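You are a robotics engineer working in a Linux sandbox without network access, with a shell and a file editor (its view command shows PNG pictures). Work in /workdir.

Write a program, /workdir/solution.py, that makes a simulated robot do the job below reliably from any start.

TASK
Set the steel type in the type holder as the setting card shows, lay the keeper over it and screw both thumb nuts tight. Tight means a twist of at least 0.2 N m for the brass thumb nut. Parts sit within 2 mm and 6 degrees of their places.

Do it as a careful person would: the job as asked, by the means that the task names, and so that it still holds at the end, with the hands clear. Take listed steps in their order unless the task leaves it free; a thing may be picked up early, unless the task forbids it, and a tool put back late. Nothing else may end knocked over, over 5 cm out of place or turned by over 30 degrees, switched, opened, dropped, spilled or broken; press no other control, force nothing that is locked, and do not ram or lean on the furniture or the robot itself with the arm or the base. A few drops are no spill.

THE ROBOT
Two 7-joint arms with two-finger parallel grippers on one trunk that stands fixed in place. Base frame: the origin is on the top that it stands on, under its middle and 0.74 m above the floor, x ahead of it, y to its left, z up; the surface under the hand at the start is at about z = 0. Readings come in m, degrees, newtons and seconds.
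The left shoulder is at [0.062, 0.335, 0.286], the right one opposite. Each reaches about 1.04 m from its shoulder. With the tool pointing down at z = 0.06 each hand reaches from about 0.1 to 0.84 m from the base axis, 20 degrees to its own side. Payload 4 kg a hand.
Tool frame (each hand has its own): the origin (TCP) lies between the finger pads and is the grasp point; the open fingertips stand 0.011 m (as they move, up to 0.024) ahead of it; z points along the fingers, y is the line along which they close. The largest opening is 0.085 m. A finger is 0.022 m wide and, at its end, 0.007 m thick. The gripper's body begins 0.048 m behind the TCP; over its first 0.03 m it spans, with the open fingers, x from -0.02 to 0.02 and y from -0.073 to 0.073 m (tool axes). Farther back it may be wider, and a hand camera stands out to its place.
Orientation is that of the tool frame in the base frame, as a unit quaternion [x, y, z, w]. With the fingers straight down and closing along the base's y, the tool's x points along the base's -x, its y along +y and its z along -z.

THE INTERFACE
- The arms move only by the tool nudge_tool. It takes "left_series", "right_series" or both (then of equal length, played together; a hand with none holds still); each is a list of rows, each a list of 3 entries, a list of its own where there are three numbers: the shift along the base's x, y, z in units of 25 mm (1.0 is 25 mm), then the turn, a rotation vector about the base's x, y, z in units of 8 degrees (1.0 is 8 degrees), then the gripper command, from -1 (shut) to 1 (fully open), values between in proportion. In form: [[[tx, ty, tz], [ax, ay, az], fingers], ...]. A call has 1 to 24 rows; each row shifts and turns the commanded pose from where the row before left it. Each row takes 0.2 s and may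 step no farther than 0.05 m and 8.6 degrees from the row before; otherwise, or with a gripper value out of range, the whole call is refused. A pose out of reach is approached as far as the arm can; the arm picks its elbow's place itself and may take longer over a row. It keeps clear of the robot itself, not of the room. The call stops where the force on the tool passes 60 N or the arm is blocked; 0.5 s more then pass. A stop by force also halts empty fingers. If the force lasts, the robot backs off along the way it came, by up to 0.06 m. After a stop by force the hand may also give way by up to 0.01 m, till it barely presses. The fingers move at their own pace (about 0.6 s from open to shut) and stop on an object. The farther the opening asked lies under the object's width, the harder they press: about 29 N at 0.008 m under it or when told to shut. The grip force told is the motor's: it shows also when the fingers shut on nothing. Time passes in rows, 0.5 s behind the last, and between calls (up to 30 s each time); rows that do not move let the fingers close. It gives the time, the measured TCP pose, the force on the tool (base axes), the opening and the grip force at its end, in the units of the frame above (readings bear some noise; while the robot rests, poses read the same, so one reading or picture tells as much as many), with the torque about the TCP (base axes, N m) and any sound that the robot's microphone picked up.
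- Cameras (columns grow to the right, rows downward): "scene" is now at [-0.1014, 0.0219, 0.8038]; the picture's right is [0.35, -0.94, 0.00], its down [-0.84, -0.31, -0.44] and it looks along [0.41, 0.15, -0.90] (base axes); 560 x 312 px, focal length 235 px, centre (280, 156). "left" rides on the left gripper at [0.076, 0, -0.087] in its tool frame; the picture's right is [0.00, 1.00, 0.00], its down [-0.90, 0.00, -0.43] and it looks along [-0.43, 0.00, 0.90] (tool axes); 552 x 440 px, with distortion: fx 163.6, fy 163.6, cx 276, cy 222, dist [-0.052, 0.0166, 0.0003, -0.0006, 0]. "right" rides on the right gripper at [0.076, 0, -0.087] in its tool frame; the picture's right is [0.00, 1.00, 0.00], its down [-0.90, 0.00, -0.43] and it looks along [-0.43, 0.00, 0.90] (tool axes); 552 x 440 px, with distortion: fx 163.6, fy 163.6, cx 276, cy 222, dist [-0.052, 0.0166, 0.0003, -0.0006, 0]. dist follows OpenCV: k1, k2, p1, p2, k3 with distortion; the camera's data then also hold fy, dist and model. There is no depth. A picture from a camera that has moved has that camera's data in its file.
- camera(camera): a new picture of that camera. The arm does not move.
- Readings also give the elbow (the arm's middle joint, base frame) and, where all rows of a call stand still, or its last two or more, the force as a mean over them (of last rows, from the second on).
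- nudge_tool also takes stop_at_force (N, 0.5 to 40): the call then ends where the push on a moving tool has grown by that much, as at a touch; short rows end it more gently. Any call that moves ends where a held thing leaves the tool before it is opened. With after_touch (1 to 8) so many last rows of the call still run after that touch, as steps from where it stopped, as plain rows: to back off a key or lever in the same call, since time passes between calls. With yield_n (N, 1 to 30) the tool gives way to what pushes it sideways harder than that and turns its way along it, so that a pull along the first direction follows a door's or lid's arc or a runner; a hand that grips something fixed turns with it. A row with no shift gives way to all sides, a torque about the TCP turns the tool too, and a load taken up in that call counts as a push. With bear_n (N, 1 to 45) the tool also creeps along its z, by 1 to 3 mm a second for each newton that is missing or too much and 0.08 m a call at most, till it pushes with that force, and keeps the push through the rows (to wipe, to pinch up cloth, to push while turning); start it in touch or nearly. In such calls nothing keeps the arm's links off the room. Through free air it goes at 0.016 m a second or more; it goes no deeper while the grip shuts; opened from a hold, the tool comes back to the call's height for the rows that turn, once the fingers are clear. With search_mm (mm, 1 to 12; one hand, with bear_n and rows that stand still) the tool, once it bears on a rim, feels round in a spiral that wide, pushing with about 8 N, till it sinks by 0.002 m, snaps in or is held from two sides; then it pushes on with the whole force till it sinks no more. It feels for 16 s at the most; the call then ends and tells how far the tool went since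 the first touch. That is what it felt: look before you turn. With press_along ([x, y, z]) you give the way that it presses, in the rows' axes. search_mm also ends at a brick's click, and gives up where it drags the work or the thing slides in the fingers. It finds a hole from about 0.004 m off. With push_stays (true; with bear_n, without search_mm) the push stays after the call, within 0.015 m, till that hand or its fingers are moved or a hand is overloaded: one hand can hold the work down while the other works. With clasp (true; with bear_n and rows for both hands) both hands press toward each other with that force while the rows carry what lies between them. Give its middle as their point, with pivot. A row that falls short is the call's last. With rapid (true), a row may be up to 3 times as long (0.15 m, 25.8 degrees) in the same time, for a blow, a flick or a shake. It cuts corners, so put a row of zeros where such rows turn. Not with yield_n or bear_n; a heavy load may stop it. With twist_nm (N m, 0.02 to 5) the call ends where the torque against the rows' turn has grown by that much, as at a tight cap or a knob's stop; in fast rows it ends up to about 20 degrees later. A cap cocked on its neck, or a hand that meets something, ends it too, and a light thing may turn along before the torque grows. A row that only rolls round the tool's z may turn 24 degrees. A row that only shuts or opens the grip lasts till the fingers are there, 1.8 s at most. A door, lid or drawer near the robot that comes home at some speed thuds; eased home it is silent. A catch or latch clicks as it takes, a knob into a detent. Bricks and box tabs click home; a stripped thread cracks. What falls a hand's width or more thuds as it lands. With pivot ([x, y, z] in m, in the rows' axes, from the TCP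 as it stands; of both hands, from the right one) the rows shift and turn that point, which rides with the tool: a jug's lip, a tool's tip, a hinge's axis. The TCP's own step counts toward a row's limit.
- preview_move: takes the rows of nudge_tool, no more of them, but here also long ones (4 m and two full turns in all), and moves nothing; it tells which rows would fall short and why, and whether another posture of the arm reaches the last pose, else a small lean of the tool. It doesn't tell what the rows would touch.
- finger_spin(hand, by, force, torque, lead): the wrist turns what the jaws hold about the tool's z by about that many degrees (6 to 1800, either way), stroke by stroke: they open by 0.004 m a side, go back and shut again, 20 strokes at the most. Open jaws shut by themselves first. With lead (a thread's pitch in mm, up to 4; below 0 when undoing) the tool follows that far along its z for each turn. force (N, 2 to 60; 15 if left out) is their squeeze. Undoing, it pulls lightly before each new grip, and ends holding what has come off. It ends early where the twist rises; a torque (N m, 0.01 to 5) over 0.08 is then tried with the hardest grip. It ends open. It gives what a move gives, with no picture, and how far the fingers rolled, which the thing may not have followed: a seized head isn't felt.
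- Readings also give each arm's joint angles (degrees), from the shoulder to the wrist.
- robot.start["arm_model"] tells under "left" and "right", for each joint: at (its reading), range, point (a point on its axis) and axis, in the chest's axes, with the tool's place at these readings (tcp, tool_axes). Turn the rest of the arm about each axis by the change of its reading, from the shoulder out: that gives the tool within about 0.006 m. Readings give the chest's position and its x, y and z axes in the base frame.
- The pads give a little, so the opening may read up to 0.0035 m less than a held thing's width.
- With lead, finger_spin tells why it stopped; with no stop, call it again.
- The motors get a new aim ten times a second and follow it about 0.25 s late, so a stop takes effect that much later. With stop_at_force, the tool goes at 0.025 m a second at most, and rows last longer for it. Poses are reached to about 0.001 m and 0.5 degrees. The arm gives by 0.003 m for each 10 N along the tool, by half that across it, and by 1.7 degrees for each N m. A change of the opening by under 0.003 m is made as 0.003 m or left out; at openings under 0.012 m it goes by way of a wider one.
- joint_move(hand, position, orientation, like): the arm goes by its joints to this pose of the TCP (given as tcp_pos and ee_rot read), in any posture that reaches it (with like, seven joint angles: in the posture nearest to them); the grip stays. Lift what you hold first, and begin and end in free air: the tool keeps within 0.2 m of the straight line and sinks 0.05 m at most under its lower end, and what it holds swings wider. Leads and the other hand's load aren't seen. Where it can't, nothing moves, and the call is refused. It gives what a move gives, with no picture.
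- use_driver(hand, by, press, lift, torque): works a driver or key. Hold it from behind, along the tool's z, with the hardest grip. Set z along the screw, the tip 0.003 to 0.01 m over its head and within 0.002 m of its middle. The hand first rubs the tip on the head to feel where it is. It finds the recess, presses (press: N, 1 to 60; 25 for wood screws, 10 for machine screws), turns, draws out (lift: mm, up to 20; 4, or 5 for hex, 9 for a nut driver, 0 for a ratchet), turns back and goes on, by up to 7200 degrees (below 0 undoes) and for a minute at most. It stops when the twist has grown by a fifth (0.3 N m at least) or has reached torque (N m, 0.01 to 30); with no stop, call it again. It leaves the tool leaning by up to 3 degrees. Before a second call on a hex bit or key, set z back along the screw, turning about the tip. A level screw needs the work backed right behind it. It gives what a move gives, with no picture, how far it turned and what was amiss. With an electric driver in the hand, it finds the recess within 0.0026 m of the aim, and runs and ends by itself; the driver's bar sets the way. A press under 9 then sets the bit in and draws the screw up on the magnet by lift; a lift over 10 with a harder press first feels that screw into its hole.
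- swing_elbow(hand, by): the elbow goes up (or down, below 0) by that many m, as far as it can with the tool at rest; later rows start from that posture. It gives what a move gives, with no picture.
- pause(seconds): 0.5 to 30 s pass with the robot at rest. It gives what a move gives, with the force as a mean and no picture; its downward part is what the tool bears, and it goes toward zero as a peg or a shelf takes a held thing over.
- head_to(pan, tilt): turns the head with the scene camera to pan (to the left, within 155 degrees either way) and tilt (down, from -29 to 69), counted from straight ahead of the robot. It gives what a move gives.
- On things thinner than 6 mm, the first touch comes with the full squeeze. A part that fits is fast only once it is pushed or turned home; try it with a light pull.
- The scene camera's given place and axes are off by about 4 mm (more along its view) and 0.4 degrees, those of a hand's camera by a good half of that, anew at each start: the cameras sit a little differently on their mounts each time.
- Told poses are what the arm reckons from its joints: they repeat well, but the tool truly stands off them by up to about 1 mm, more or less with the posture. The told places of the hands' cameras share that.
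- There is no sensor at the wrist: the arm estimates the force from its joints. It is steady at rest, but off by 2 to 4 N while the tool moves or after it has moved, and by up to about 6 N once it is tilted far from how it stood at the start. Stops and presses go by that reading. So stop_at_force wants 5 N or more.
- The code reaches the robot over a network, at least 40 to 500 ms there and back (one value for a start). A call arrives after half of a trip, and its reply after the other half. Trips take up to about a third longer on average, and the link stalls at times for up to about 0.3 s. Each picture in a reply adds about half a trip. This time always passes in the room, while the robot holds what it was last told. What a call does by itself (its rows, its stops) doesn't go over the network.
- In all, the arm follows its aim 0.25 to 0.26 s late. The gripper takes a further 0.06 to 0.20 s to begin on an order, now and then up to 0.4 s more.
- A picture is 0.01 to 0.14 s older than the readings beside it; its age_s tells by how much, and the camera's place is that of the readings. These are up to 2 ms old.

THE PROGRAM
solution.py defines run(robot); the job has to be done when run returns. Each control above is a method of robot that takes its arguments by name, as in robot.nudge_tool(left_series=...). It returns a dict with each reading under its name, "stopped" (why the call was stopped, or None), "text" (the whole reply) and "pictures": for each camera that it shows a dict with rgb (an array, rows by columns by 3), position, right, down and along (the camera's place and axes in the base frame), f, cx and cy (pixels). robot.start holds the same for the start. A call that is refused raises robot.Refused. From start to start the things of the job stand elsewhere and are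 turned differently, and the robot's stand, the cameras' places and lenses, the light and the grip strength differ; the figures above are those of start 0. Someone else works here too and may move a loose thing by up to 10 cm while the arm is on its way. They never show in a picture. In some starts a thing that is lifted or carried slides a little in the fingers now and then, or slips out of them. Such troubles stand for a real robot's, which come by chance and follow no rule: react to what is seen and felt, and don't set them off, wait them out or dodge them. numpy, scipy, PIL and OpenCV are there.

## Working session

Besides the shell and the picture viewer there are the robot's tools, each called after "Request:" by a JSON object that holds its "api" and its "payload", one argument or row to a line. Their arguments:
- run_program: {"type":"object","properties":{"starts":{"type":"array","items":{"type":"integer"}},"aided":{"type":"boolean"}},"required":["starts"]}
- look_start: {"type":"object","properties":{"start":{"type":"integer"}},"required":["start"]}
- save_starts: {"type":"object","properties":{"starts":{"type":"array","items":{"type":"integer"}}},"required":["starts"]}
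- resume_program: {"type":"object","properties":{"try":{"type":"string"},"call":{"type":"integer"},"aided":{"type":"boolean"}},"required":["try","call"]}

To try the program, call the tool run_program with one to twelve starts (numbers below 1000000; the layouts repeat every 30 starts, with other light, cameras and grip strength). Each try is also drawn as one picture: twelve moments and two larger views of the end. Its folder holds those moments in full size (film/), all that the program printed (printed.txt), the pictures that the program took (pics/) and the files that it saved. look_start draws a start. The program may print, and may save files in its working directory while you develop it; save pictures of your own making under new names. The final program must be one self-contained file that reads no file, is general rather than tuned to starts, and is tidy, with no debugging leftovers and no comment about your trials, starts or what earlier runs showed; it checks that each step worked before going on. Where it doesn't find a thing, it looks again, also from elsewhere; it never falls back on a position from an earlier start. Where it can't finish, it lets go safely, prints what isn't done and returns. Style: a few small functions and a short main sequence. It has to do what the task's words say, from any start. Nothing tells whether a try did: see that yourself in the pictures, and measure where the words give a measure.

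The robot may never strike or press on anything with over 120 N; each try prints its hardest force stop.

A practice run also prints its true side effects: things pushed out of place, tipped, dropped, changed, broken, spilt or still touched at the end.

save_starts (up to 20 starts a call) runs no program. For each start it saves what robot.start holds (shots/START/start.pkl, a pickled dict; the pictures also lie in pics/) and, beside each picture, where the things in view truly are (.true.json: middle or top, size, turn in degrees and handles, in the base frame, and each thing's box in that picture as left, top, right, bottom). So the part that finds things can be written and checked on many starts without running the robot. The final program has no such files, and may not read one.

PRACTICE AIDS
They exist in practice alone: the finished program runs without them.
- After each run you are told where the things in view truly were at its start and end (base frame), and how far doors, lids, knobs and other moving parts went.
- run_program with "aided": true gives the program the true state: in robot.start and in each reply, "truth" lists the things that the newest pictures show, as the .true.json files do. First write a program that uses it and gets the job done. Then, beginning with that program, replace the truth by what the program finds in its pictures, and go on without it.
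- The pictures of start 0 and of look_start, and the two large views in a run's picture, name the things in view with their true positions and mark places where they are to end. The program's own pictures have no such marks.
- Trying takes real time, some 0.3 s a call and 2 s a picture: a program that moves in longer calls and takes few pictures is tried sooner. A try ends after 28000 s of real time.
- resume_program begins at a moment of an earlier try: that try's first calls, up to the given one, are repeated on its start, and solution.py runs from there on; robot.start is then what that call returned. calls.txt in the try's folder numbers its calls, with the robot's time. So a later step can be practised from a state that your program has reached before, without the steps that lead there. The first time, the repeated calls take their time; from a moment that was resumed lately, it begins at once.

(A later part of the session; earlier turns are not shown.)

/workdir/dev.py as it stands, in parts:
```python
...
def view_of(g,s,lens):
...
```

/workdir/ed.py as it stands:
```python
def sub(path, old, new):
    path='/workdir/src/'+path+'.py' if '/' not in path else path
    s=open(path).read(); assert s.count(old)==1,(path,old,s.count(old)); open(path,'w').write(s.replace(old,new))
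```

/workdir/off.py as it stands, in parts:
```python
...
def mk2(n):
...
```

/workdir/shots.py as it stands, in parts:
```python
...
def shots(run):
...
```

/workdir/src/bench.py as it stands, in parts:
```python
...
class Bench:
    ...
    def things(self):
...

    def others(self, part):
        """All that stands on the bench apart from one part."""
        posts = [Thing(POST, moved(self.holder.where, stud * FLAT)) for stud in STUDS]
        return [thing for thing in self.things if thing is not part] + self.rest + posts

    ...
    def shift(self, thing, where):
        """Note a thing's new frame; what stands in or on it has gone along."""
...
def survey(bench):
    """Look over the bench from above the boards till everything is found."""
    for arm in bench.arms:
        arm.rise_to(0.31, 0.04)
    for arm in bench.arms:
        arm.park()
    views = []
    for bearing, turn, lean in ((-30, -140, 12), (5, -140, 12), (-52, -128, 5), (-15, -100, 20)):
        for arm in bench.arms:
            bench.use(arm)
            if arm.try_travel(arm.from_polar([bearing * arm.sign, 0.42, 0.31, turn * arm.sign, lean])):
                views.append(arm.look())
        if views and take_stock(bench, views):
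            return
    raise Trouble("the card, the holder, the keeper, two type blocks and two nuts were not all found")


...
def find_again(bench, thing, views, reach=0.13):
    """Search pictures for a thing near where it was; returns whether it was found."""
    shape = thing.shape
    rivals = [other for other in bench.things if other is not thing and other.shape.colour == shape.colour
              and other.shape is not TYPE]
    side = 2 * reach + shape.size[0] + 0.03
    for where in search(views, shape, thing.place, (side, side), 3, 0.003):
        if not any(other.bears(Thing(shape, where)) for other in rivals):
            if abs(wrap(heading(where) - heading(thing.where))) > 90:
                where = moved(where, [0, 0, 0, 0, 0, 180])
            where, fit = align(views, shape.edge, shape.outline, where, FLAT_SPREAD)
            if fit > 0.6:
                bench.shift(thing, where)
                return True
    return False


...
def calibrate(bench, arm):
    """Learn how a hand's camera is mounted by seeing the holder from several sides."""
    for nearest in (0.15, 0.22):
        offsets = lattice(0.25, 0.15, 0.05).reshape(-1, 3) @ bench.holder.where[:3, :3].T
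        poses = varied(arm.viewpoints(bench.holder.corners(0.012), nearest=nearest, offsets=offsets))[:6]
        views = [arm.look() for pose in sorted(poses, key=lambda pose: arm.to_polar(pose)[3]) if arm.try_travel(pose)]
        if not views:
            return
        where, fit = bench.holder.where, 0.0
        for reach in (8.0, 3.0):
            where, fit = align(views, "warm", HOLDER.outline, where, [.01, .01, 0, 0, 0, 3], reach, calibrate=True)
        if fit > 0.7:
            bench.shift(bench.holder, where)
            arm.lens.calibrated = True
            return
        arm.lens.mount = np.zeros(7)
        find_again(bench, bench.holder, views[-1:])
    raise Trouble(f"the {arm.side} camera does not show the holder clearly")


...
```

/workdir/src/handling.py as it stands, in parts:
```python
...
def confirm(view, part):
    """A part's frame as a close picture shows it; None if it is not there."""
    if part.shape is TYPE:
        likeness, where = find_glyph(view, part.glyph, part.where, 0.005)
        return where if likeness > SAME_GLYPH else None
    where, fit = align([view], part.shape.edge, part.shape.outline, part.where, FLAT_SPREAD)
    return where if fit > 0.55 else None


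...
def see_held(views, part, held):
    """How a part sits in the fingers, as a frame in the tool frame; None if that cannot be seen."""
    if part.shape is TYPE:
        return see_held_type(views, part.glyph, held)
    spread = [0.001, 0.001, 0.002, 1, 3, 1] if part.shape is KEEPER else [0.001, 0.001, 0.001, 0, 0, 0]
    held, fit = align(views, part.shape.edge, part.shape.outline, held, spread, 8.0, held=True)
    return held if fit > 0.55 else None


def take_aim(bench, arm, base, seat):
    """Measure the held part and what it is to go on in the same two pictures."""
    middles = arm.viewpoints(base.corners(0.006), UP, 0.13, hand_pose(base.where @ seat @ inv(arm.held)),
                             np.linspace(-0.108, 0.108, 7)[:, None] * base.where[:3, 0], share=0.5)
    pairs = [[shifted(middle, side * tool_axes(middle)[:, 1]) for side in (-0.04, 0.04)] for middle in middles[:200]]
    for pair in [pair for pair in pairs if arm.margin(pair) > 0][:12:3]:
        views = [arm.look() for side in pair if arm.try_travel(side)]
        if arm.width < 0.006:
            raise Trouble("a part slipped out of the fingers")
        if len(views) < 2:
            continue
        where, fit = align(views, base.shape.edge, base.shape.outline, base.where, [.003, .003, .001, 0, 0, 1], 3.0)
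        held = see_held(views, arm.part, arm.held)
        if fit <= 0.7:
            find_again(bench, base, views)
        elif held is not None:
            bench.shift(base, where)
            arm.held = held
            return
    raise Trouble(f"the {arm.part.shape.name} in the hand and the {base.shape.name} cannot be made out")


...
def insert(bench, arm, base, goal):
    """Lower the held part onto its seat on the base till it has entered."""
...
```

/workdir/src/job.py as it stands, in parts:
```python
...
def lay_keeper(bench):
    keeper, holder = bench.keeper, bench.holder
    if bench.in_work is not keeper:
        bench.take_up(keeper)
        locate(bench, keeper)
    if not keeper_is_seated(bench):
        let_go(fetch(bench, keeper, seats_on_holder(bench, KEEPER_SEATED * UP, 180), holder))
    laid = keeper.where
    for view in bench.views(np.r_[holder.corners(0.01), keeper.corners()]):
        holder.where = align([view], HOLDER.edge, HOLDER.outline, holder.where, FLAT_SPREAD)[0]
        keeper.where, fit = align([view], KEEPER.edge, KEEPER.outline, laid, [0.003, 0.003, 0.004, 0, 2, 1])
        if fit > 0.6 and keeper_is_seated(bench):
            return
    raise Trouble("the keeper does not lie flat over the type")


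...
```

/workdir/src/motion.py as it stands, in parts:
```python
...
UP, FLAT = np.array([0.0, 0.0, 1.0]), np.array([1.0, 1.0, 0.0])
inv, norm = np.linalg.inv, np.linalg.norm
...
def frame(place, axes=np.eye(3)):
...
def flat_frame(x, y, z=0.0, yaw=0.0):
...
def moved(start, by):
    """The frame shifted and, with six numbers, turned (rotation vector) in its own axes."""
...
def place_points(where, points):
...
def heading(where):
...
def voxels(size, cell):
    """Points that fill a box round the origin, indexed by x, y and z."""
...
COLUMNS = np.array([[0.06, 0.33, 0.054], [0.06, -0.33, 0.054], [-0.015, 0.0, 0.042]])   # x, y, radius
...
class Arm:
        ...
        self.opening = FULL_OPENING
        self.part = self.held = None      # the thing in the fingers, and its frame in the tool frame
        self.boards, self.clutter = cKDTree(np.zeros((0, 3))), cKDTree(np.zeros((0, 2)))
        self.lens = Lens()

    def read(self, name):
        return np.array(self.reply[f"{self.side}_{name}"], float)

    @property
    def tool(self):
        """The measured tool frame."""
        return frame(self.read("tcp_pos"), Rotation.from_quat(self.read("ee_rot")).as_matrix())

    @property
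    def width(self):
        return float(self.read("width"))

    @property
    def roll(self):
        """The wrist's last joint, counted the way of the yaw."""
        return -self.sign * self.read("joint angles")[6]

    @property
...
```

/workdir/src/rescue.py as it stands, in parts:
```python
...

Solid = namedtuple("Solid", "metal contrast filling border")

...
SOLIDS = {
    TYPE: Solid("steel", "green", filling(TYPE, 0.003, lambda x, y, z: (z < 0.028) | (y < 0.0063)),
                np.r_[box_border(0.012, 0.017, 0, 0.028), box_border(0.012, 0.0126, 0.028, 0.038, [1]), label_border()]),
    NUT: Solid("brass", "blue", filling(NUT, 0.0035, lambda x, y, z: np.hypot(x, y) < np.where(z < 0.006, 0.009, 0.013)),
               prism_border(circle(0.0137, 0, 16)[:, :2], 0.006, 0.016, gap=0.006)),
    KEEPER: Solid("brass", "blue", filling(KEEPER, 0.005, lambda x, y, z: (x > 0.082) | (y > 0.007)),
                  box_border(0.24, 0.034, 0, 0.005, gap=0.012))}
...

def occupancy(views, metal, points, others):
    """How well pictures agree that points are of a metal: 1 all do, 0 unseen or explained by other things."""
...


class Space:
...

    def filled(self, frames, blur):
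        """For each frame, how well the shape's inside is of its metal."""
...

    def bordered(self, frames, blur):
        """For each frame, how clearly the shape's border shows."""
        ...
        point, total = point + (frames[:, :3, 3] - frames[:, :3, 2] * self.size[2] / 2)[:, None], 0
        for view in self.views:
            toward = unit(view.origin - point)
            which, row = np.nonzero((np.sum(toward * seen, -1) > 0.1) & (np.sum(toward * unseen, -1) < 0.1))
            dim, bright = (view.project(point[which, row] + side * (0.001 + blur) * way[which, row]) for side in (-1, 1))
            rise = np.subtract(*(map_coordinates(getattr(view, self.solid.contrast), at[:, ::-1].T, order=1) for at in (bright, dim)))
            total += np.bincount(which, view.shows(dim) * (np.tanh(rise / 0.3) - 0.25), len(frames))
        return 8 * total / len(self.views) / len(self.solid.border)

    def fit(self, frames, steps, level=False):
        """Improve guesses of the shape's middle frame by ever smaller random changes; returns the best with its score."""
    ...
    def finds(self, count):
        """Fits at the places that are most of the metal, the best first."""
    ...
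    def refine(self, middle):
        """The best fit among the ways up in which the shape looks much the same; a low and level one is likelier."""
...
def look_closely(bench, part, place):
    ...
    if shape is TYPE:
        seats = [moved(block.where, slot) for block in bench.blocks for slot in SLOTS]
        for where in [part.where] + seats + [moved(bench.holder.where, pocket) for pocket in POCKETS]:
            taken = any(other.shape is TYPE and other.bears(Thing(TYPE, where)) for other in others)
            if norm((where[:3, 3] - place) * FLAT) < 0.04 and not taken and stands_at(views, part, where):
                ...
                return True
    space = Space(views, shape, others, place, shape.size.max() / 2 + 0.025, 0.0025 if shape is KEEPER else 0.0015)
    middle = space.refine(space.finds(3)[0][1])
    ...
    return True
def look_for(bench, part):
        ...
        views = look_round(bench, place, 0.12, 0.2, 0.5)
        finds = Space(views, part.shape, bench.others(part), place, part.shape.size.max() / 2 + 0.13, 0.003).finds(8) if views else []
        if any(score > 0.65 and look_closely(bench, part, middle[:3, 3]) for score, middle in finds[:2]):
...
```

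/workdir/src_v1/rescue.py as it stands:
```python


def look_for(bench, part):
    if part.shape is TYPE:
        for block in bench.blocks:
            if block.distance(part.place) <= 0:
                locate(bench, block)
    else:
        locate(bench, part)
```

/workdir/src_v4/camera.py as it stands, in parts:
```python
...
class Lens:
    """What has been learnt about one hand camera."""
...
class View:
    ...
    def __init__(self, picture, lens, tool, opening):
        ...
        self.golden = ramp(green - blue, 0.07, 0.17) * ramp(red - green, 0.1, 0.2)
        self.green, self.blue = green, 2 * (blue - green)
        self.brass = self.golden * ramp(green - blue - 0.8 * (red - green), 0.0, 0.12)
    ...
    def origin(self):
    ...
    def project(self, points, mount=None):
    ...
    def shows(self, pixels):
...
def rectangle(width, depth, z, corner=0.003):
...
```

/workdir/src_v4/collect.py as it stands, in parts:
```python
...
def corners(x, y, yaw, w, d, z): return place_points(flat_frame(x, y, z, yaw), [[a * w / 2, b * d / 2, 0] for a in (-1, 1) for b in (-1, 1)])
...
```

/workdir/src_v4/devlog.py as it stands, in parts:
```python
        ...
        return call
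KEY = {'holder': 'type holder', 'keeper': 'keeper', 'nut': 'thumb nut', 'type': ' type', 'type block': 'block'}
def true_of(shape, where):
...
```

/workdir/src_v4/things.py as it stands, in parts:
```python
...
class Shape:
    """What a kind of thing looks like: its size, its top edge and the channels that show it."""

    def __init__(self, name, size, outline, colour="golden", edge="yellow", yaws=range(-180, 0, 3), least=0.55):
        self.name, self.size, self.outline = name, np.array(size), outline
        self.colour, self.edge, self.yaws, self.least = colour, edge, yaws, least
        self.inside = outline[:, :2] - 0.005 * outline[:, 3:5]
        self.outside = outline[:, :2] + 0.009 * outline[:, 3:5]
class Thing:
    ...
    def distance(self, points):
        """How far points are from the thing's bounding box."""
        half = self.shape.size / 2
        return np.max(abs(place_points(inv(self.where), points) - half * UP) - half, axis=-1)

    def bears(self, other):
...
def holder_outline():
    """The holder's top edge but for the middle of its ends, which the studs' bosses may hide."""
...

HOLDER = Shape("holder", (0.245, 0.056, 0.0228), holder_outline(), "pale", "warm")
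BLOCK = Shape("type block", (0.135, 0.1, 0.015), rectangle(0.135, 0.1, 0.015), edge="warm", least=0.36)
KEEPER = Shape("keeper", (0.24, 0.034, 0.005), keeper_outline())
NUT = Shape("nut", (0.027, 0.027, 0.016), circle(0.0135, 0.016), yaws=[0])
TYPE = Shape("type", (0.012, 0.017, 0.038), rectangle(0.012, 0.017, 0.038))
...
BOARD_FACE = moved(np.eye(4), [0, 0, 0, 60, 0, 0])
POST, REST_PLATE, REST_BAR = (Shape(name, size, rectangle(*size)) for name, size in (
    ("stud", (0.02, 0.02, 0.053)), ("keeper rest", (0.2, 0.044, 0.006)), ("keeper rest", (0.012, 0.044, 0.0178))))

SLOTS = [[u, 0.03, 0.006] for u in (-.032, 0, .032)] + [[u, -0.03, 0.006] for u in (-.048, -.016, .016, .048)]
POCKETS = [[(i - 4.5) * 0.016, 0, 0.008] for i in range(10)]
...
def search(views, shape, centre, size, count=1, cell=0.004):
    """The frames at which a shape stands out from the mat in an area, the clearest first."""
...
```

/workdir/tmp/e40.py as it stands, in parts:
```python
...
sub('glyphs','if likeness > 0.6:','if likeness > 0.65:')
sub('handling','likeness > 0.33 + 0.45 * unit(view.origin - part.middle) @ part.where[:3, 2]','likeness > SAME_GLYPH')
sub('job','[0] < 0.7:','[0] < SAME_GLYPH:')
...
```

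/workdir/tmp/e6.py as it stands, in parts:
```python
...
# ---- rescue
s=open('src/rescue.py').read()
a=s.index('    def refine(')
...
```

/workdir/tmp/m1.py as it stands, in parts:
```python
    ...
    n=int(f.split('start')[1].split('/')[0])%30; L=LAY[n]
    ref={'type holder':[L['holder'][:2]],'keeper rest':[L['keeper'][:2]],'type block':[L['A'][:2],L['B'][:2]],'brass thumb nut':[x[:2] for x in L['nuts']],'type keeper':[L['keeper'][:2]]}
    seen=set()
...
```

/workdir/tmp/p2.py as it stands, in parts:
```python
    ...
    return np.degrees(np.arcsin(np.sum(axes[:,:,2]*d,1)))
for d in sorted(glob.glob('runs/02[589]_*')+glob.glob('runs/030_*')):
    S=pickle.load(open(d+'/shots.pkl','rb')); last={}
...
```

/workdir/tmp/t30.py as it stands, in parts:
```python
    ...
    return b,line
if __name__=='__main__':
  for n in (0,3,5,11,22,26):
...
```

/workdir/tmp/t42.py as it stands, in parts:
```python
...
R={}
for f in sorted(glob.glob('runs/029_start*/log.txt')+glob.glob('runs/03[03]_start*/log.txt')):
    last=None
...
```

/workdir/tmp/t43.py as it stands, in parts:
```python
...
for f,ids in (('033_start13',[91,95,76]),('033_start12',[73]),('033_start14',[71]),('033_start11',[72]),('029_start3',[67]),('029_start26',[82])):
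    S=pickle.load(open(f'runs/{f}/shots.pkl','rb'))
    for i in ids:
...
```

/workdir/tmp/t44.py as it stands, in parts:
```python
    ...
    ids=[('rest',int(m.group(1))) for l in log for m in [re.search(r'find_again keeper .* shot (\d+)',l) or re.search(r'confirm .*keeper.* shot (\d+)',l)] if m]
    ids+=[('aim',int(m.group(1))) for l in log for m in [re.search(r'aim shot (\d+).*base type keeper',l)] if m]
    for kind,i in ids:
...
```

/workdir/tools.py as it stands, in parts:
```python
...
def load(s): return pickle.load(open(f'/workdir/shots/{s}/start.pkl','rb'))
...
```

```bash
cd /workdir; cat > tmp/cs.py <<'EOF'
from off import *
import glob,re,cv2
def V(s):
    L=Lens(); L.mat=s['mat']; L.mount=s['mount']; return view_of(g,s,L)
def state_at(S,i):
    st={}
    for s in S[:i]:
        for t in s['truth']:
            lst=st.setdefault(t['name'],[]); cap=2 if t['name'] in ('figure seven type','brass thumb nut','type block','type block 2') else 1
            same=[k for k,o in enumerate(lst) if norm(np.subtract(o['centre'],t['centre']))<.004]
            if same: lst.pop(same[0])
            elif len(lst)>=cap:
                cur=[u['centre'] for u in s['truth'] if u['name']==t['name']]
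                lst.pop(int(np.argmin([norm(np.subtract(o['centre'],t['centre']))+9*(o['centre'] in cur) for o in lst])))
            lst.append(t)
    return st
def scene(S,i,n):
    st=state_at(S,i); b,_=mk2(n%30); fallen=[]
    F=lambda t,sh: flat_frame(*t['centre'][:2],t['centre'][2]-sh.size[2]/2,t['yaw'])
    h=st['type holder'][0]; b.holder.where=flat_frame(*h['centre'][:2],0,h['yaw'])
    b.keeper.where=F(st['type keeper'][0],KEEPER); b.keeper.t=st['type keeper'][0]
    b.nuts=[]; b.line=[]; b.spare=[]
    for name,l in st.items():
        for t in l:
            sh=TYPE if name.endswith(' type') else NUT if 'nut' in name else None
            if sh: o=Thing(sh,F(t,sh)); o.t=t; (b.spare if sh is TYPE else b.nuts).append(o)
    return b
def closely_cases(pattern):
    for f in sorted(sum((glob.glob(p) for p in pattern),[])):
        S=None; n=int(f.split('start')[1]); L=open(f+'/log.txt').read().split('\n'); kind=None; seen=set()
        for k,l in enumerate(L):
            m=re.search(r'== call \d+ (\w+)',l)
            if m: kind=m.group(1)
            m=re.search(r'closely at \[(.*)\] (\w+) shot (\d+)',l)
            if m and 'refined' in ''.join(L[k-3:k]):
                S=S or pickle.load(open(f+'/shots.pkl','rb')); i=int(m.group(3)); nv=int(re.search(r'views (\d)',''.join(L[k-3:k])).group(1))
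                b=scene(S,i,n); sh={'type':TYPE,'nut':NUT,'keeper':KEEPER}[kind]; place=np.array(eval(m.group(1)))/1e3
                if sh is TYPE:
                    seats=[moved(x.where,s) for x in b.blocks for s in SLOTS]+[moved(b.holder.where,p) for p in POCKETS]
                    c=[o for o in b.spare if o.t.get('tilt',0)>10 or o.t['centre'][2]<.021]
                elif sh is NUT: c=[o for o in b.nuts if not .047<o.t['centre'][2]<.051]
                else: c=[b.keeper]
                part=min(c,key=lambda o:norm(o.middle-place)) if c else None
                yield f"{f[5:8]}_{n}:{i}",b,sh,part,place,[V(s) for s in S[i-nv:i]],m.group(2)
def crop(v,c,r=36,k=2,ch=None):
    p=v.project(np.array(c)); im=v.data['rgb'] if ch is None else np.dstack([(np.clip(getattr(v,ch),0,1)*255).astype(np.uint8)]*3)
    im=cv2.getRectSubPix(np.ascontiguousarray(im),(2*r,2*r),(float(p[0]),float(p[1])))
    return cv2.resize(im if ch else (255*(im/255.)**.7).astype(np.uint8),None,fx=k,fy=k,interpolation=cv2.INTER_CUBIC)
if __name__=='__main__':
    for name,b,sh,part,place,views,res in closely_cases(['runs/029_*','runs/030_*']):
        print(name,sh.name,res,np.round(place*1e3),part and (np.round(part.middle*1e3),part.t.get('tilt'),part.t['yaw']))
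EOF
./py tmp/cs.py
```

```text
029_18:80 nut True [372. 453.   8.] (array([373., 453.,   8.]), 0, -117.0)
029_19:25 type True [217. 347.  30.] (array([225., 347.,  23.]), 73, -99.0)
029_19:45 type False [226.  24.  30.] (array([255., -38.,   6.]), 90, 91.0)
029_19:55 type True [254. -38.   8.] (array([255., -38.,   6.]), 90, 91.0)
029_19:69 type False [246.   5.  30.] (array([268., -60.,   6.]), 90, 69.0)
029_19:79 type True [268. -60.   7.] (array([268., -60.,   6.]), 90, 69.0)
029_20:75 nut True [296. 288.  30.] (array([295., 286.,  57.]), 0, 83.0)
029_20:94 nut True [296. 287.  30.] (array([295., 286.,  57.]), 0, 85.0)
029_22:76 keeper True [ 411. -348.    8.] (array([ 245., -169.,   39.]), 0, -90.0)
029_22:90 nut True [ 178. -223.   30.] (array([ 163., -200.,    8.]), 0, 14.0)
029_5:53 type True [ 252. -143.   30.] (array([ 237., -159.,   22.]), 74, -126.0)
029_5:60 type True [ 190. -340.   19.] (array([ 204., -327.,    6.]), 90, 44.0)
029_9:82 nut False [197. 235.  30.] (array([315., 349.,   8.]), 0, -56.0)
029_9:92 nut False [197. 235.  56.] (array([315., 349.,   8.]), 0, -56.0)
029_9:97 nut False [197. 235.  56.] (array([315., 349.,   8.]), 0, -56.0)
029_9:107 nut False [316. 348.  14.] (array([315., 349.,   8.]), 0, -56.0)
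029_9:118 nut False [197. 235.  30.] (array([315., 349.,   8.]), 0, -56.0)
029_9:128 nut False [197. 235.  55.] (array([315., 349.,   8.]), 0, -56.0)
029_9:133 nut False [196. 237.  49.] (array([315., 349.,   8.]), 0, -56.0)
029_9:148 nut False [315. 349.  14.] (array([315., 349.,   8.]), 0, -56.0)
029_9:158 nut False [198. 237.  54.] (array([315., 349.,   8.]), 0, -56.0)
029_9:163 nut False [197. 237.  55.] (array([315., 349.,   8.]), 0, -56.0)
029_9:173 nut False [195. 235.  58.] (array([315., 349.,   8.]), 0, -56.0)
029_9:178 nut False [195. 235.  58.] (array([315., 349.,   8.]), 0, -56.0)
029_9:190 nut False [197. 235.  30.] (array([315., 349.,   8.]), 0, -56.0)
029_9:200 nut False [198. 235.  55.] (array([315., 349.,   8.]), 0, -56.0)
029_9:210 nut False [313. 348.  12.] (array([315., 349.,   8.]), 0, -56.0)
029_9:230 nut False [196. 234.  55.] (array([315., 349.,   8.]), 0, -56.0)
029_9:235 nut False [195. 235.  56.] (array([315., 349.,   8.]), 0, -56.0)
029_9:247 nut False [197. 235.  30.] (array([315., 349.,   8.]), 0, -56.0)
029_9:257 nut False [197. 236.  56.] (array([315., 349.,   8.]), 0, -56.0)
029_9:262 nut False [196. 236.  56.] (array([315., 349.,   8.]), 0, -56.0)
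029_9:277 nut False [314. 349.  15.] (array([315., 349.,   8.]), 0, -56.0)
029_9:291 nut False [197. 235.  30.] (array([315., 349.,   8.]), 0, -56.0)
029_9:301 nut False [198. 235.  56.] (array([315., 349.,   8.]), 0, -56.0)
029_9:320 nut False [197. 235.  30.] (array([315., 349.,   8.]), 0, -56.0)
029_9:330 nut False [196. 237.  57.] (array([315., 349.,   8.]), 0, -56.0)
029_9:355 nut False [197. 235.  56.] (array([315., 349.,   8.]), 0, -56.0)
029_9:360 nut False [197. 234.  57.] (array([315., 349.,   8.]), 0, -56.0)
029_9:372 nut False [197. 235.  30.] (array([315., 349.,   8.]), 0, -56.0)
029_9:382 nut False [197. 235.  55.] (array([315., 349.,   8.]), 0, -56.0)
029_9:387 nut False [197. 235.  55.] (array([315., 349.,   8.]), 0, -56.0)
030_0:24 type True [243. 240.  30.] (array([180., 278.,   6.]), 90, 91.0)
030_0:30 type True [245. 218.  23.] (array([180., 278.,   6.]), 90, 91.0)
030_0:36 type True [245. 218.  22.] (array([180., 278.,   6.]), 90, 91.0)
030_0:42 type True [245. 193.  29.] (array([180., 278.,   6.]), 90, 91.0)
030_0:48 type False [245. 177.  29.] (array([180., 278.,   6.]), 90, 91.0)
030_0:58 type True [180. 278.   8.] (array([180., 278.,   6.]), 90, 91.0)
030_0:118 keeper True [352. 311.  20.] (array([347., 233.,  20.]), 0, -76.0)
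030_0:125 keeper True [338. 234.  30.] (array([343., 234.,  20.]), 0, -70.0)
030_0:139 nut True [259. 307.  30.] (array([304., 391.,   8.]), 0, -78.0)
030_0:145 nut True [288. 292.  10.] (array([304., 391.,   8.]), 0, -78.0)
030_0:151 nut True [288. 292.  10.] (array([304., 391.,   8.]), 0, -78.0)
030_0:157 nut True [288. 292.  10.] (array([304., 391.,   8.]), 0, -78.0)
030_0:163 nut True [289. 292.  10.] (array([304., 391.,   8.]), 0, -78.0)
030_0:169 nut True [288. 292.   9.] (array([304., 391.,   8.]), 0, -78.0)
030_0:175 nut True [288. 292.  10.] (array([304., 391.,   8.]), 0, -78.0)
030_0:181 nut True [288. 292.   9.] (array([304., 391.,   8.]), 0, -78.0)
030_0:187 nut True [289. 292.   9.] (array([304., 391.,   8.]), 0, -78.0)
030_0:193 nut True [289. 292.   8.] (array([304., 391.,   8.]), 0, -78.0)
030_0:199 nut True [288. 291.   9.] (array([304., 391.,   8.]), 0, -78.0)
030_1:69 type True [ 258. -315.   30.] None
030_1:105 nut False [ 337. -221.   30.] (array([ 338., -343.,    8.]), 0, -100.0)
030_1:115 nut True [289. -91.  10.] (array([374.,  56.,   8.]), 0, -82.0)
030_1:122 nut True [287. -90.  12.] (array([374.,  56.,   8.]), 0, -82.0)
030_1:129 nut True [286. -90.  11.] (array([374.,  56.,   8.]), 0, -82.0)
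030_1:136 nut True [287. -91.  12.] (array([374.,  56.,   8.]), 0, -82.0)
030_1:143 nut True [287. -90.  12.] (array([374.,  56.,   8.]), 0, -82.0)
030_1:150 nut True [287. -91.  11.] (array([374.,  56.,   8.]), 0, -82.0)
030_1:157 nut True [287. -90.  11.] (array([374.,  56.,   8.]), 0, -82.0)
030_1:164 nut True [288. -91.  10.] (array([374.,  56.,   8.]), 0, -82.0)
030_1:171 nut True [287. -91.  12.] (array([374.,  56.,   8.]), 0, -82.0)
030_1:178 nut True [287. -90.  12.] (array([374.,  56.,   8.]), 0, -82.0)
030_1:185 nut True [287. -91.  12.] (array([374.,  56.,   8.]), 0, -82.0)
030_10:20 type False [269. 145.  30.] (array([294., 112.,   6.]), 90, -70.0)
030_10:30 type False [294. 114.   8.] (array([294., 112.,   6.]), 90, -70.0)
030_10:35 type False [294. 114.   8.] (array([294., 112.,   6.]), 90, -70.0)
030_10:61 type False [244. 142.  22.] (array([294., 112.,   6.]), 90, -70.0)
030_10:66 type True [244. 140.  22.] (array([294., 112.,   6.]), 90, -70.0)
030_10:72 type False [245. 119.  22.] (array([294., 112.,   6.]), 90, -70.0)
030_10:82 type False [294. 113.   8.] (array([294., 112.,   6.]), 90, -70.0)
030_10:87 type False [293. 114.  11.] (array([294., 112.,   6.]), 90, -70.0)
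030_10:97 type False [301. 114.  17.] (array([294., 112.,   6.]), 90, -70.0)
030_10:102 type False [293. 121.  16.] (array([294., 112.,   6.]), 90, -70.0)
030_10:112 type True [244. 163.  23.] (array([294., 112.,   6.]), 90, -70.0)
030_10:118 type True [245. 173.  22.] (array([294., 112.,   6.]), 90, -70.0)
030_10:124 type True [244. 189.  21.] (array([294., 112.,   6.]), 90, -70.0)
030_10:130 type True [244. 167.  21.] (array([294., 112.,   6.]), 90, -70.0)
030_10:136 type True [244. 141.  29.] (array([294., 112.,   6.]), 90, -70.0)
030_10:142 type True [245. 120.  20.] (array([294., 112.,   6.]), 90, -70.0)
030_10:148 type True [246. 101.  21.] (array([294., 112.,   6.]), 90, -70.0)
030_10:155 type True [245.  86.  22.] (array([294., 112.,   6.]), 90, -70.0)
030_10:162 type True [245.  70.  22.] (array([294., 112.,   6.]), 90, -70.0)
030_10:168 type False [244.  91.  23.] (array([294., 112.,   6.]), 90, -70.0)
030_10:178 type False [290. 112.  15.] (array([294., 112.,   6.]), 90, -70.0)
030_10:183 type True [292. 114.  10.] (array([294., 112.,   6.]), 90, -70.0)
030_2:57 type True [270. 184.  30.] (array([297., 179.,   6.]), 90, -54.0)
030_2:64 type True [298. 178.   6.] (array([297., 179.,   6.]), 90, -54.0)
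030_2:71 type True [297. 178.   6.] (array([297., 179.,   6.]), 90, -54.0)
030_2:78 type True [298. 178.   6.] (array([297., 179.,   6.]), 90, -54.0)
030_2:85 type True [298. 178.   6.] (array([297., 179.,   6.]), 90, -54.0)
030_2:92 type True [298. 178.   6.] (array([297., 179.,   6.]), 90, -54.0)
030_2:99 type True [298. 178.   6.] (array([297., 179.,   6.]), 90, -54.0)
030_2:106 type True [297. 178.   6.] (array([297., 179.,   6.]), 90, -54.0)
030_2:113 type True [297. 178.   7.] (array([297., 179.,   6.]), 90, -54.0)
030_2:120 type True [297. 178.   6.] (array([297., 179.,   6.]), 90, -54.0)
030_2:127 type True [298. 179.   6.] (array([297., 179.,   6.]), 90, -54.0)
030_4:74 keeper True [388. 127.  20.] (array([386., 159.,  20.]), 0, -87.0)
030_4:82 keeper True [205.  40.  30.] (array([200.,  56.,  17.]), 26, -86.0)
030_4:89 keeper True [200.  57.  19.] (array([200.,  56.,  17.]), 26, -86.0)
030_4:96 keeper True [200.  58.  18.] (array([200.,  56.,  17.]), 26, -86.0)
030_4:103 keeper True [201.  57.  19.] (array([200.,  56.,  17.]), 26, -86.0)
030_4:110 keeper True [200.  55.  18.] (array([200.,  56.,  17.]), 26, -86.0)
030_4:117 keeper True [199.  56.  17.] (array([200.,  56.,  17.]), 26, -86.0)
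030_4:124 keeper True [199.  56.  16.] (array([200.,  56.,  17.]), 26, -86.0)
030_4:131 keeper True [200.  55.  18.] (array([200.,  56.,  17.]), 26, -86.0)
030_4:138 keeper True [200.  56.  19.] (array([200.,  56.,  17.]), 26, -86.0)
030_4:145 keeper True [200.  55.  18.] (array([200.,  56.,  17.]), 26, -86.0)
030_6:25 type True [195. 186.  30.] (array([195., 156.,  29.]), 91, 90.0)
030_6:38 type True [179. -89.  30.] (array([181., -76.,   6.]), 90, 93.0)
030_6:45 type True [182. -75.   6.] (array([181., -76.,   6.]), 90, 93.0)
030_6:52 type True [182. -74.   6.] (array([181., -76.,   6.]), 90, 93.0)
030_6:71 type True [182. -74.   6.] (array([181., -76.,   6.]), 90, 93.0)
030_6:84 type True [182. -75.   7.] (array([181., -76.,   6.]), 90, 93.0)
030_7:26 type False [260. 156.  30.] (array([310., 140.,   6.]), 90, 10.0)
030_7:36 type True [310. 140.   6.] (array([310., 140.,   6.]), 90, 10.0)
030_7:56 type True [ 330. -196.   30.] (array([ 342., -222.,   19.]), 0, 175.0)
030_7:115 keeper True [358. 115.  30.] (array([360., 116.,  20.]), 0, -80.0)
030_7:126 keeper True [246. 129.  30.] (array([245., 131.,  39.]), 0, -90.0)
030_7:134 keeper True [245. 130.  30.] (array([245., 131.,  39.]), 0, -90.0)
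030_7:142 keeper True [245. 130.  30.] (array([245., 131.,  39.]), 0, -90.0)
030_7:155 keeper True [247. 128.  30.] (array([245., 131.,  39.]), 0, -90.0)
030_7:168 keeper True [247. 128.  30.] (array([245., 131.,  39.]), 0, -90.0)
030_7:176 keeper True [244. 130.  30.] (array([245., 131.,  39.]), 0, -90.0)
030_7:184 keeper True [247. 129.  30.] (array([245., 131.,  39.]), 0, -90.0)
030_7:192 keeper True [245. 130.  30.] (array([245., 131.,  39.]), 0, -90.0)
030_8:83 type True [273.  88.  30.] None
030_8:90 type True [244.  72.  21.] None
030_8:97 type True [246.  71.  20.] None
030_8:104 type False [244.  78.  22.] None
030_8:114 type True [265. 126.  42.] None
030_8:128 type True [245. 171.  30.] None
030_8:168 keeper True [244. 128.  30.] (array([245., 130.,  39.]), 0, -90.0)
030_8:178 nut True [395. -32.  30.] (array([395., -32.,   8.]), 0, -97.0)
030_8:190 nut False [390. 400.   8.] (array([350., 332.,   8.]), 0, -123.0)
030_8:200 nut True [351. 332.  10.] (array([350., 332.,   8.]), 0, -123.0)
030_8:207 nut False [347. 188.  30.] (array([350., 332.,   8.]), 0, -123.0)
030_8:217 nut True [296. 250.   9.] (array([350., 332.,   8.]), 0, -123.0)
030_8:224 nut True [296. 251.   9.] (array([350., 332.,   8.]), 0, -123.0)
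030_8:231 nut True [296. 253.   9.] (array([350., 332.,   8.]), 0, -123.0)
030_8:238 nut True [295. 252.   9.] (array([350., 332.,   8.]), 0, -123.0)
030_8:245 nut True [296. 252.  10.] (array([350., 332.,   8.]), 0, -123.0)
030_8:252 nut True [295. 252.   9.] (array([350., 332.,   8.]), 0, -123.0)
030_8:259 nut True [296. 253.   9.] (array([350., 332.,   8.]), 0, -123.0)
030_8:266 nut True [296. 253.   9.] (array([350., 332.,   8.]), 0, -123.0)
030_8:273 nut True [296. 253.   9.] (array([350., 332.,   8.]), 0, -123.0)
```

```bash
cd /workdir; cat > tmp/v3.py <<'EOF'
import sys; sys.path.insert(0,'/workdir/tmp')
from cs import *
rows=[]
want=sys.argv[1:]
for name,b,sh,part,place,views,res in closely_cases(sorted({f"runs/{w[:3]}_start{w[4:].split(':')[0]}" for w in want})):
    if name in want:
        c=part.middle if part and norm(part.middle-place)<.05 else place
        ims=[crop(v,c,*((45,2) if sh is not KEEPER else (150,.6))) for v in views]; rows.append(np.hstack(ims+[ims[0]*0]*(5-len(ims)))); print(name)
cv2.imwrite('tmp/v.png',np.vstack(rows)[...,::-1])
EOF
./py tmp/v3.py 030_10:30 030_8:83 030_8:114 030_2:64 030_6:45 030_4:89
```

```text
030_10:30
030_2:64
030_4:89
030_6:45
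030_8:83
030_8:114
```

View /workdir/tmp/v.png

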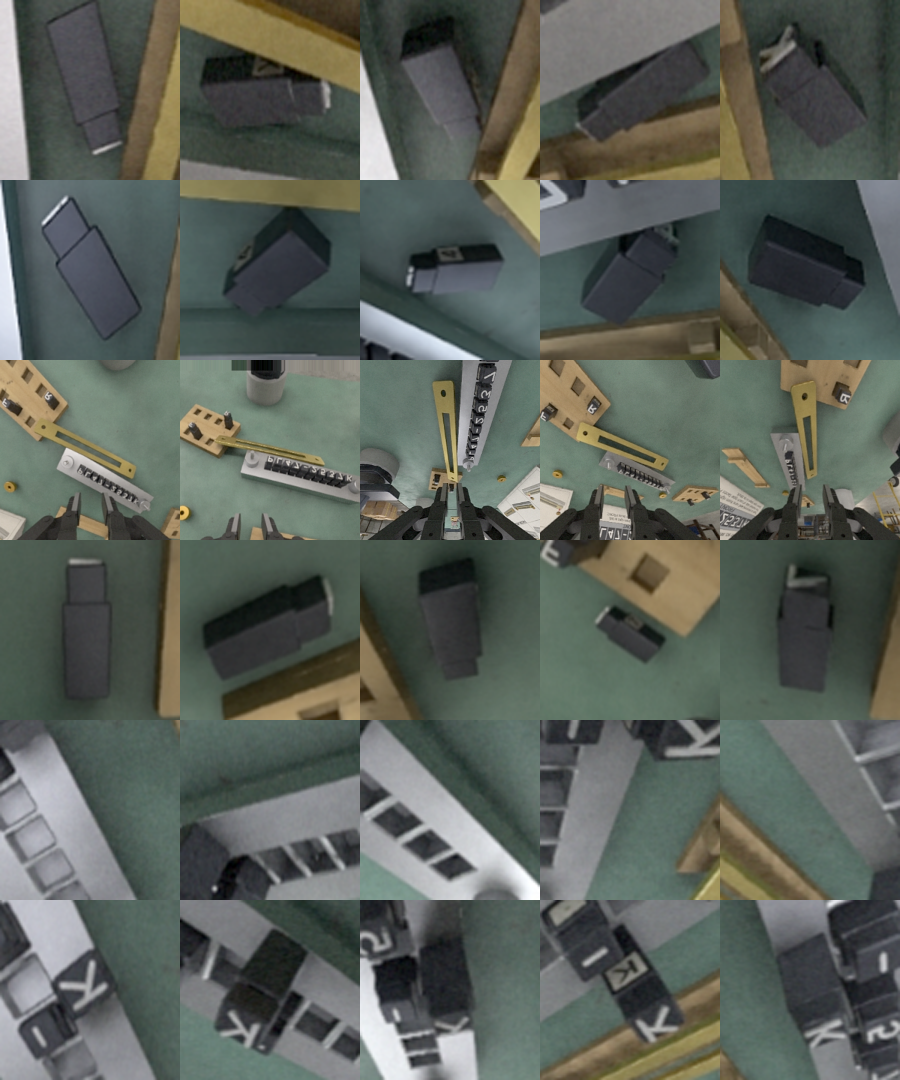

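```bash
cd /workdir; cat > tmp/e43.py <<'EOF'
from ed import sub
sub('things','''colour="golden", edge="yellow", yaws=range(-180, 0, 3), least=0.55):
        self.name, self.size, self.outline = name, np.array(size), outline
        self.colour, self.edge, self.yaws, self.least = colour, edge, yaws, least
''','''colour="golden", edge="yellow", yaws=range(-180, 0, 3), least=0.55, fit=0.52):
        self.name, self.size, self.outline = name, np.array(size), outline
        self.colour, self.edge, self.yaws = colour, edge, yaws
        self.least, self.fit = least, fit      # how much of its colour and of its outline must be seen
''')
sub('things','holder_outline(), "pale", "warm")','holder_outline(), "pale", "warm", fit=0.8)')
sub('things','edge="warm", least=0.36)','edge="warm", least=0.36, fit=0.7)')
sub('things','''        """How far points are from the thing's bounding box."""
        half = self.shape.size / 2
        return np.max(abs(place_points(inv(self.where), points) - half * UP) - half, axis=-1)
''','''        """How far points are from the thing's bounding box, drawn down to the bench."""
        x, y, z = np.moveaxis(place_points(inv(self.where), points), -1, 0)
        return np.max(np.stack([abs(x), abs(y), z], -1) - self.shape.size * [0.5, 0.5, 1], axis=-1)
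''')
sub('things','''POST, REST_PLATE, REST_BAR = (Shape(name, size, rectangle(*size)) for name, size in (
    ("stud", (0.02, 0.02, 0.053)), ("keeper rest", (0.2, 0.044, 0.006)), ("keeper rest", (0.012, 0.044, 0.0178))))''',
'''POST, REST_PLATE, REST_BAR, HOLE = (Shape(name, size, rectangle(*size)) for name, size in (
    ("stud", (0.02, 0.02, 0.053)), ("keeper rest", (0.2, 0.044, 0.006)), ("keeper rest", (0.012, 0.044, 0.0178)),
    ("slot", (0.013, 0.018, 0.0))))''')
sub('bench','if fit > 0.6:\n                bench.shift','if fit > shape.fit:\n                bench.shift')
sub('bench','if fit > 0.7:\n            bench.shift(bench.holder','if fit > 0.7:\n            bench.shift(bench.holder')
sub('bench','''    def others(self, part):''','''    @property
    def seats(self):
        """The frames of all slots and pockets for type, each with the height of its mouth."""
        return [(moved(base.where, seat), base.shape.size[2]) for base in self.blocks + [self.holder]
                for seat in (SLOTS if base.shape is BLOCK else POCKETS)]

    def others(self, part):''')
sub('handling','return where if fit > 0.55 else None','return where if fit > part.shape.fit else None')
sub('handling','return held if fit > 0.55 else None','return held if fit > (KEEPER.fit if part.shape is KEEPER else 0.35) else None')
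sub('handling','''        if fit <= 0.7:
            find_again(bench, base, views)''','''        if fit <= base.shape.fit:
            find_again(bench, bench.holder, views)''')
sub('job','if fit > 0.6 and keeper','if fit > KEEPER.fit and keeper')
s=open('src/rescue.py').read()
a=s.index('def occupancy('); b=s.index('    def filled(')
s=s[:a]+'''def unexplained(view, things):
    """A mask of the pixels that show none of these things."""
    mask = np.ones_like(view.light)
    for thing in things:
        top = thing.corners(0.001)
        pixels = view.project(np.r_[top, top - thing.where[:3, 2] * thing.shape.size[2]])
        cv2.fillConvexPoly(mask, cv2.convexHull(pixels.round().astype(np.int32)), 0.0)
    return mask


def in_sight(view, points, things):
    """Which points lie in a picture and not behind these things."""
    clear = view.shows(view.project(points))
    for thing in things:
        below = (thing.corners()[:, 2].max() - points[..., 2:]) / (view.origin[2] - points[..., 2:])
        clear &= (below[..., 0] < 0) | (thing.distance(points + (view.origin - points) * below) > 0.001)
    return clear


def pixel_values(channel, pixels):
    return map_coordinates(channel, np.moveaxis(pixels[..., ::-1], -1, 0), order=1)


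class Space:
    """The space over a place on the bench as some pictures show it, into which a part can be fitted."""

    def __init__(self, bench, views, part, place, reach, cell):
        self.views, self.size, self.solid, self.cell = views, part.shape.size, SOLIDS[part.shape], cell
        self.points = voxels([2 * reach, 2 * reach, 0.084], cell) + [*place[:2], 0.036]
        holes = [Thing(HOLE, frame((mouth - seat[2, 3]) * UP) @ seat) for seat, mouth in bench.seats]
        near = [other for other in bench.others(part) + holes if other.distance(place) < 1.5 * reach + 0.04]
        alike = [other for other in near if other.shape in self.solid.alike]
        unlike = [other for other in near if other not in alike + holes]
        self.masks = [unexplained(view, alike) for view in views]
        self.values = np.mean([
            in_sight(view, self.points, unlike) * pixel_values(mask * (2.5 * getattr(view, self.solid.metal) - 1.5),
                                                               view.project(self.points))
            for view, mask in zip(views, self.masks)], axis=0)
        to_robot = norm(self.points[..., None, :2] - COLUMNS[:, :2], axis=-1) - COLUMNS[:, 2]
        taken = (self.points[..., 2] < 0) | (to_robot.min(-1) < 0.035)
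        for other in near:
            if other.shape in (HOLDER, BLOCK, HOLE):
                taken[other.distance(self.points) < (0 if other.shape is HOLE else -0.002)] = other.shape is not HOLE
        self.values[taken] = -1

'''+s[b:]
open('src/rescue.py','w').write(s)
sub('rescue','"metal contrast filling border"','"metal contrast alike filling border"')
sub('rescue','Solid("steel", "green", filling','Solid("steel", "unlike_steel", (TYPE, HOLE),\n                filling')
sub('rescue','NUT: Solid("brass", "blue", filling','NUT: Solid("brass", "blue", (NUT, KEEPER),\n               filling')
sub('rescue','KEEPER: Solid("brass", "blue", filling','KEEPER: Solid("brass", "blue", (NUT,),\n                  filling')
sub('rescue','''        for view in self.views:
            toward''','''        for view, mask in zip(self.views, self.masks):
            toward''')
sub('rescue','''            rise = np.subtract(*(map_coordinates(getattr(view, self.solid.contrast), at[:, ::-1].T, order=1) for at in (bright, dim)))
            total += np.bincount(which, view.shows(dim) * (np.tanh(rise / 0.3) - 0.25), len(frames))
''','''            rise = np.subtract(*(pixel_values(getattr(view, self.solid.contrast), at) for at in (bright, dim)))
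            weight = view.shows(dim) * pixel_values(mask, dim)
            total += np.bincount(which, weight * (np.tanh(rise / 0.3) - 0.25), len(frames))
''')
sub('rescue','''        seats = [moved(block.where, slot) for block in bench.blocks for slot in SLOTS]
        for where in [part.where] + seats + [moved(bench.holder.where, pocket) for pocket in POCKETS]:
''','''        for where in [part.where] + [seat for seat, _ in bench.seats]:
''')
sub('rescue','Space(views, shape, others, place,','Space(bench, views, part, place,')
sub('rescue','Space(views, part.shape, bench.others(part), place,','Space(bench, views, part, place,')
sub('camera','self.green, self.blue = green, 2 * (blue - green)','self.unlike_steel, self.blue = green + 0.4 * self.mat, 2 * (blue - green)')
EOF
./py tmp/e43.py; cat > tmp/d5.py <<'EOF'
import sys,time; sys.path.insert(0,'/workdir/tmp')
from cs import *
from multiprocessing import Pool
SH={s.name:s for s in (HOLDER,BLOCK,KEEPER,NUT,TYPE)}
FIT=pickle.load(open('/workdir/tmp/fit.pkl','rb'))
def tilt(w): return np.degrees(np.arccos(np.clip(w[2,2],-1,1)))
def old_cases():
    for run in ('027_start3','027_start9','027_start19','027_start23'):
        S=pickle.load(open(f'/workdir/runs/{run}/shots.pkl','rb')); D=pickle.load(open(f'/workdir/runs/{run}/drops.pkl','rb')); done={}
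        for k,d in enumerate(D):
            name=f'{run[9:]}.{k}'; T=[Thing(SH[n],w,gl) for n,w,gl in d['things']]; part=T[d['index']]
            for j,w in done.items(): T[j].where=w
            if name in FIT: done[d['index']]=FIT[name]
            if name=='19.5': continue
            b,_=mk2(int(run[9:])); b.holder,b.keeper,b.blocks,b.nuts,b.line,b.spare=T[0],T[1],T[2:4],T[4:6],T[6:],[]
            yield name,b,part,d['truth'],np.array(d['truth']['centre'])+[.004,-.003,0],[V(s) for s in S[d['near'][0]:d['near'][1]]]
NEW='029_19:25 029_19:45 029_19:55 029_19:69 029_19:79 029_5:53 029_5:60 030_0:24 030_0:30 030_0:36 030_0:42 030_0:58 030_10:20 030_10:30 030_10:35 030_10:61 030_10:66 030_10:112 030_10:136 030_10:183 030_2:57 030_2:64 030_6:25 030_6:38 030_7:26 030_7:36 030_7:56 030_8:83 030_8:90 030_4:89 029_20:75'.split()
def new_cases():
    for name,b,sh,part,place,views,res in closely_cases(sorted({f"runs/{w[:3]}_start{w[4:].split(':')[0]}" for w in NEW})):
        if name in NEW:
            b.line=[]
            yield name,b,part or Thing(sh,np.eye(4)),part and part.t,place,views
def work(i):
    name,b,part,t,place,views=CASES[i]; sh=part.shape; t0=time.time()
    S=Space(b,views,part,place,sh.size.max()/2+.025,.0025 if sh is KEEPER else .0015)
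    m=S.refine(S.finds(3)[0][1]); bo,fi=S.bordered(m[None],0)[0],S.filled(m[None],0)[0]
    e=norm(m[:3,3]-t['centre'])*1e3 if t else 999; there=bool(t) and norm((place-t['centre'])[:2],np.inf)<.036
    return f"{name:11s} {sh.name:6s} {'THERE' if there else 'absent'} err {e:5.1f} border {bo:.2f} filled {fi:.2f} z {m[2,3]*1e3:.0f} tilt {tilt(m):.0f}/{t and t.get('tilt')} yaw {heading(m):.0f}/{t and t['yaw']} t {time.time()-t0:.0f}"
if __name__=='__main__':
    CASES=[c for c in list(old_cases())+list(new_cases()) if len(sys.argv)<2 or c[0] in sys.argv[1:] or c[2].shape.name in sys.argv[1:]]
    with Pool(4) as p: print('\n'.join(p.map(work,range(len(CASES)),1)))
EOF
nproc; time ./py tmp/d5.py
```

```text
2bash:  7990 Killed                     ./py tmp/d5.py

real	0m15.736s
user	0m10.427s
sys	0m2.030s
```

```bash
cd /workdir; free -g | head -2; cat /sys/fs/cgroup/memory.max; python3 - <<'EOF'
s=open('tmp/d5.py').read()
a=s.index("if __name__")
s=s[:a]+'''if __name__=='__main__':
    import itertools
    half=int(sys.argv[1])
    for i,c in enumerate(itertools.chain(old_cases(),new_cases())):
        if i%2==half and (len(sys.argv)<3 or c[0] in sys.argv[2:] or c[2].shape.name in sys.argv[2:]):
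            CASES=[c]; print(work(0),flush=True)
'''
open('tmp/d5.py','w').write(s)
EOF
time (./py tmp/d5.py 0 > tmp/o0.txt & ./py tmp/d5.py 1 > tmp/o1.txt; wait); sort -k2,3 tmp/o0.txt tmp/o1.txt
```

```text
Shell command timed out.
Tool interaction exceeded 880.0 seconds.
```

```bash

```

```text
(no output)
```

```bash
cd /workdir; pkill -f d5.py; free -m | head -2; cat /sys/fs/cgroup/memory.max; wc -l tmp/o0.txt tmp/o1.txt; sort -k2,3 tmp/o0.txt tmp/o1.txt; cat py
```

```text
               total        used        free      shared  buff/cache   available
Mem:            3984         271        3809          13          55        3713
0 tmp/o0.txt
0 tmp/o1.txt
0 total
#!/bin/bash
cd /workdir; PYTHONPATH=/workdir:$PYTHONPATH OMP_NUM_THREADS=1 OPENBLAS_NUM_THREADS=1 exec python3 "$@"cat: /sys/fs/cgroup/memory.max: No such file or directory
```

```bash
cd /workdir; ls -la runs/027_start*/shots.pkl; (ulimit -v 2500000; timeout 100 ./py tmp/d5.py 0 2>&1 | tail -8)
```

```text
-rw-r--r-- 1 agent agent 76112979 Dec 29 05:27 runs/027_start19/shots.pkl
-rw-r--r-- 1 agent agent 37315140 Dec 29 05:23 runs/027_start20/shots.pkl
-rw-r--r-- 1 agent agent 79774931 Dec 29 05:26 runs/027_start23/shots.pkl
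-rw-r--r-- 1 agent agent 73920074 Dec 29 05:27 runs/027_start3/shots.pkl
-rw-r--r-- 1 agent agent 70992833 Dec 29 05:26 runs/027_start9/shots.pkl
3.2         type   THERE err   0.9 border 0.78 filled 0.82 z 6 tilt 90/90 yaw 70/-75.0 t 9
3.4         type   THERE err   0.5 border 0.81 filled 0.70 z 6 tilt 90/90 yaw -95/102.0 t 10
9.0         type   THERE err   0.8 border 0.77 filled 0.89 z 8 tilt 90/90 yaw -33/-35.0 t 9
9.2         type   THERE err   1.7 border 0.79 filled 0.83 z 22 tilt 90/90 yaw 15/62.0 t 8
9.4         type   THERE err   0.3 border 0.73 filled 0.72 z 19 tilt 28/27 yaw 35/32.0 t 9
9.6         keeper THERE err   1.8 border 0.70 filled 0.88 z 19 tilt 0/0 yaw 99/-82.0 t 14
19.1        type   THERE err   0.8 border 0.78 filled 0.60 z 34 tilt 0/0 yaw -103/-97.0 t 9
19.3        type   THERE err   0.9 border 0.74 filled 0.63 z 41 tilt 0/0 yaw -95/-91.0 t 9
```

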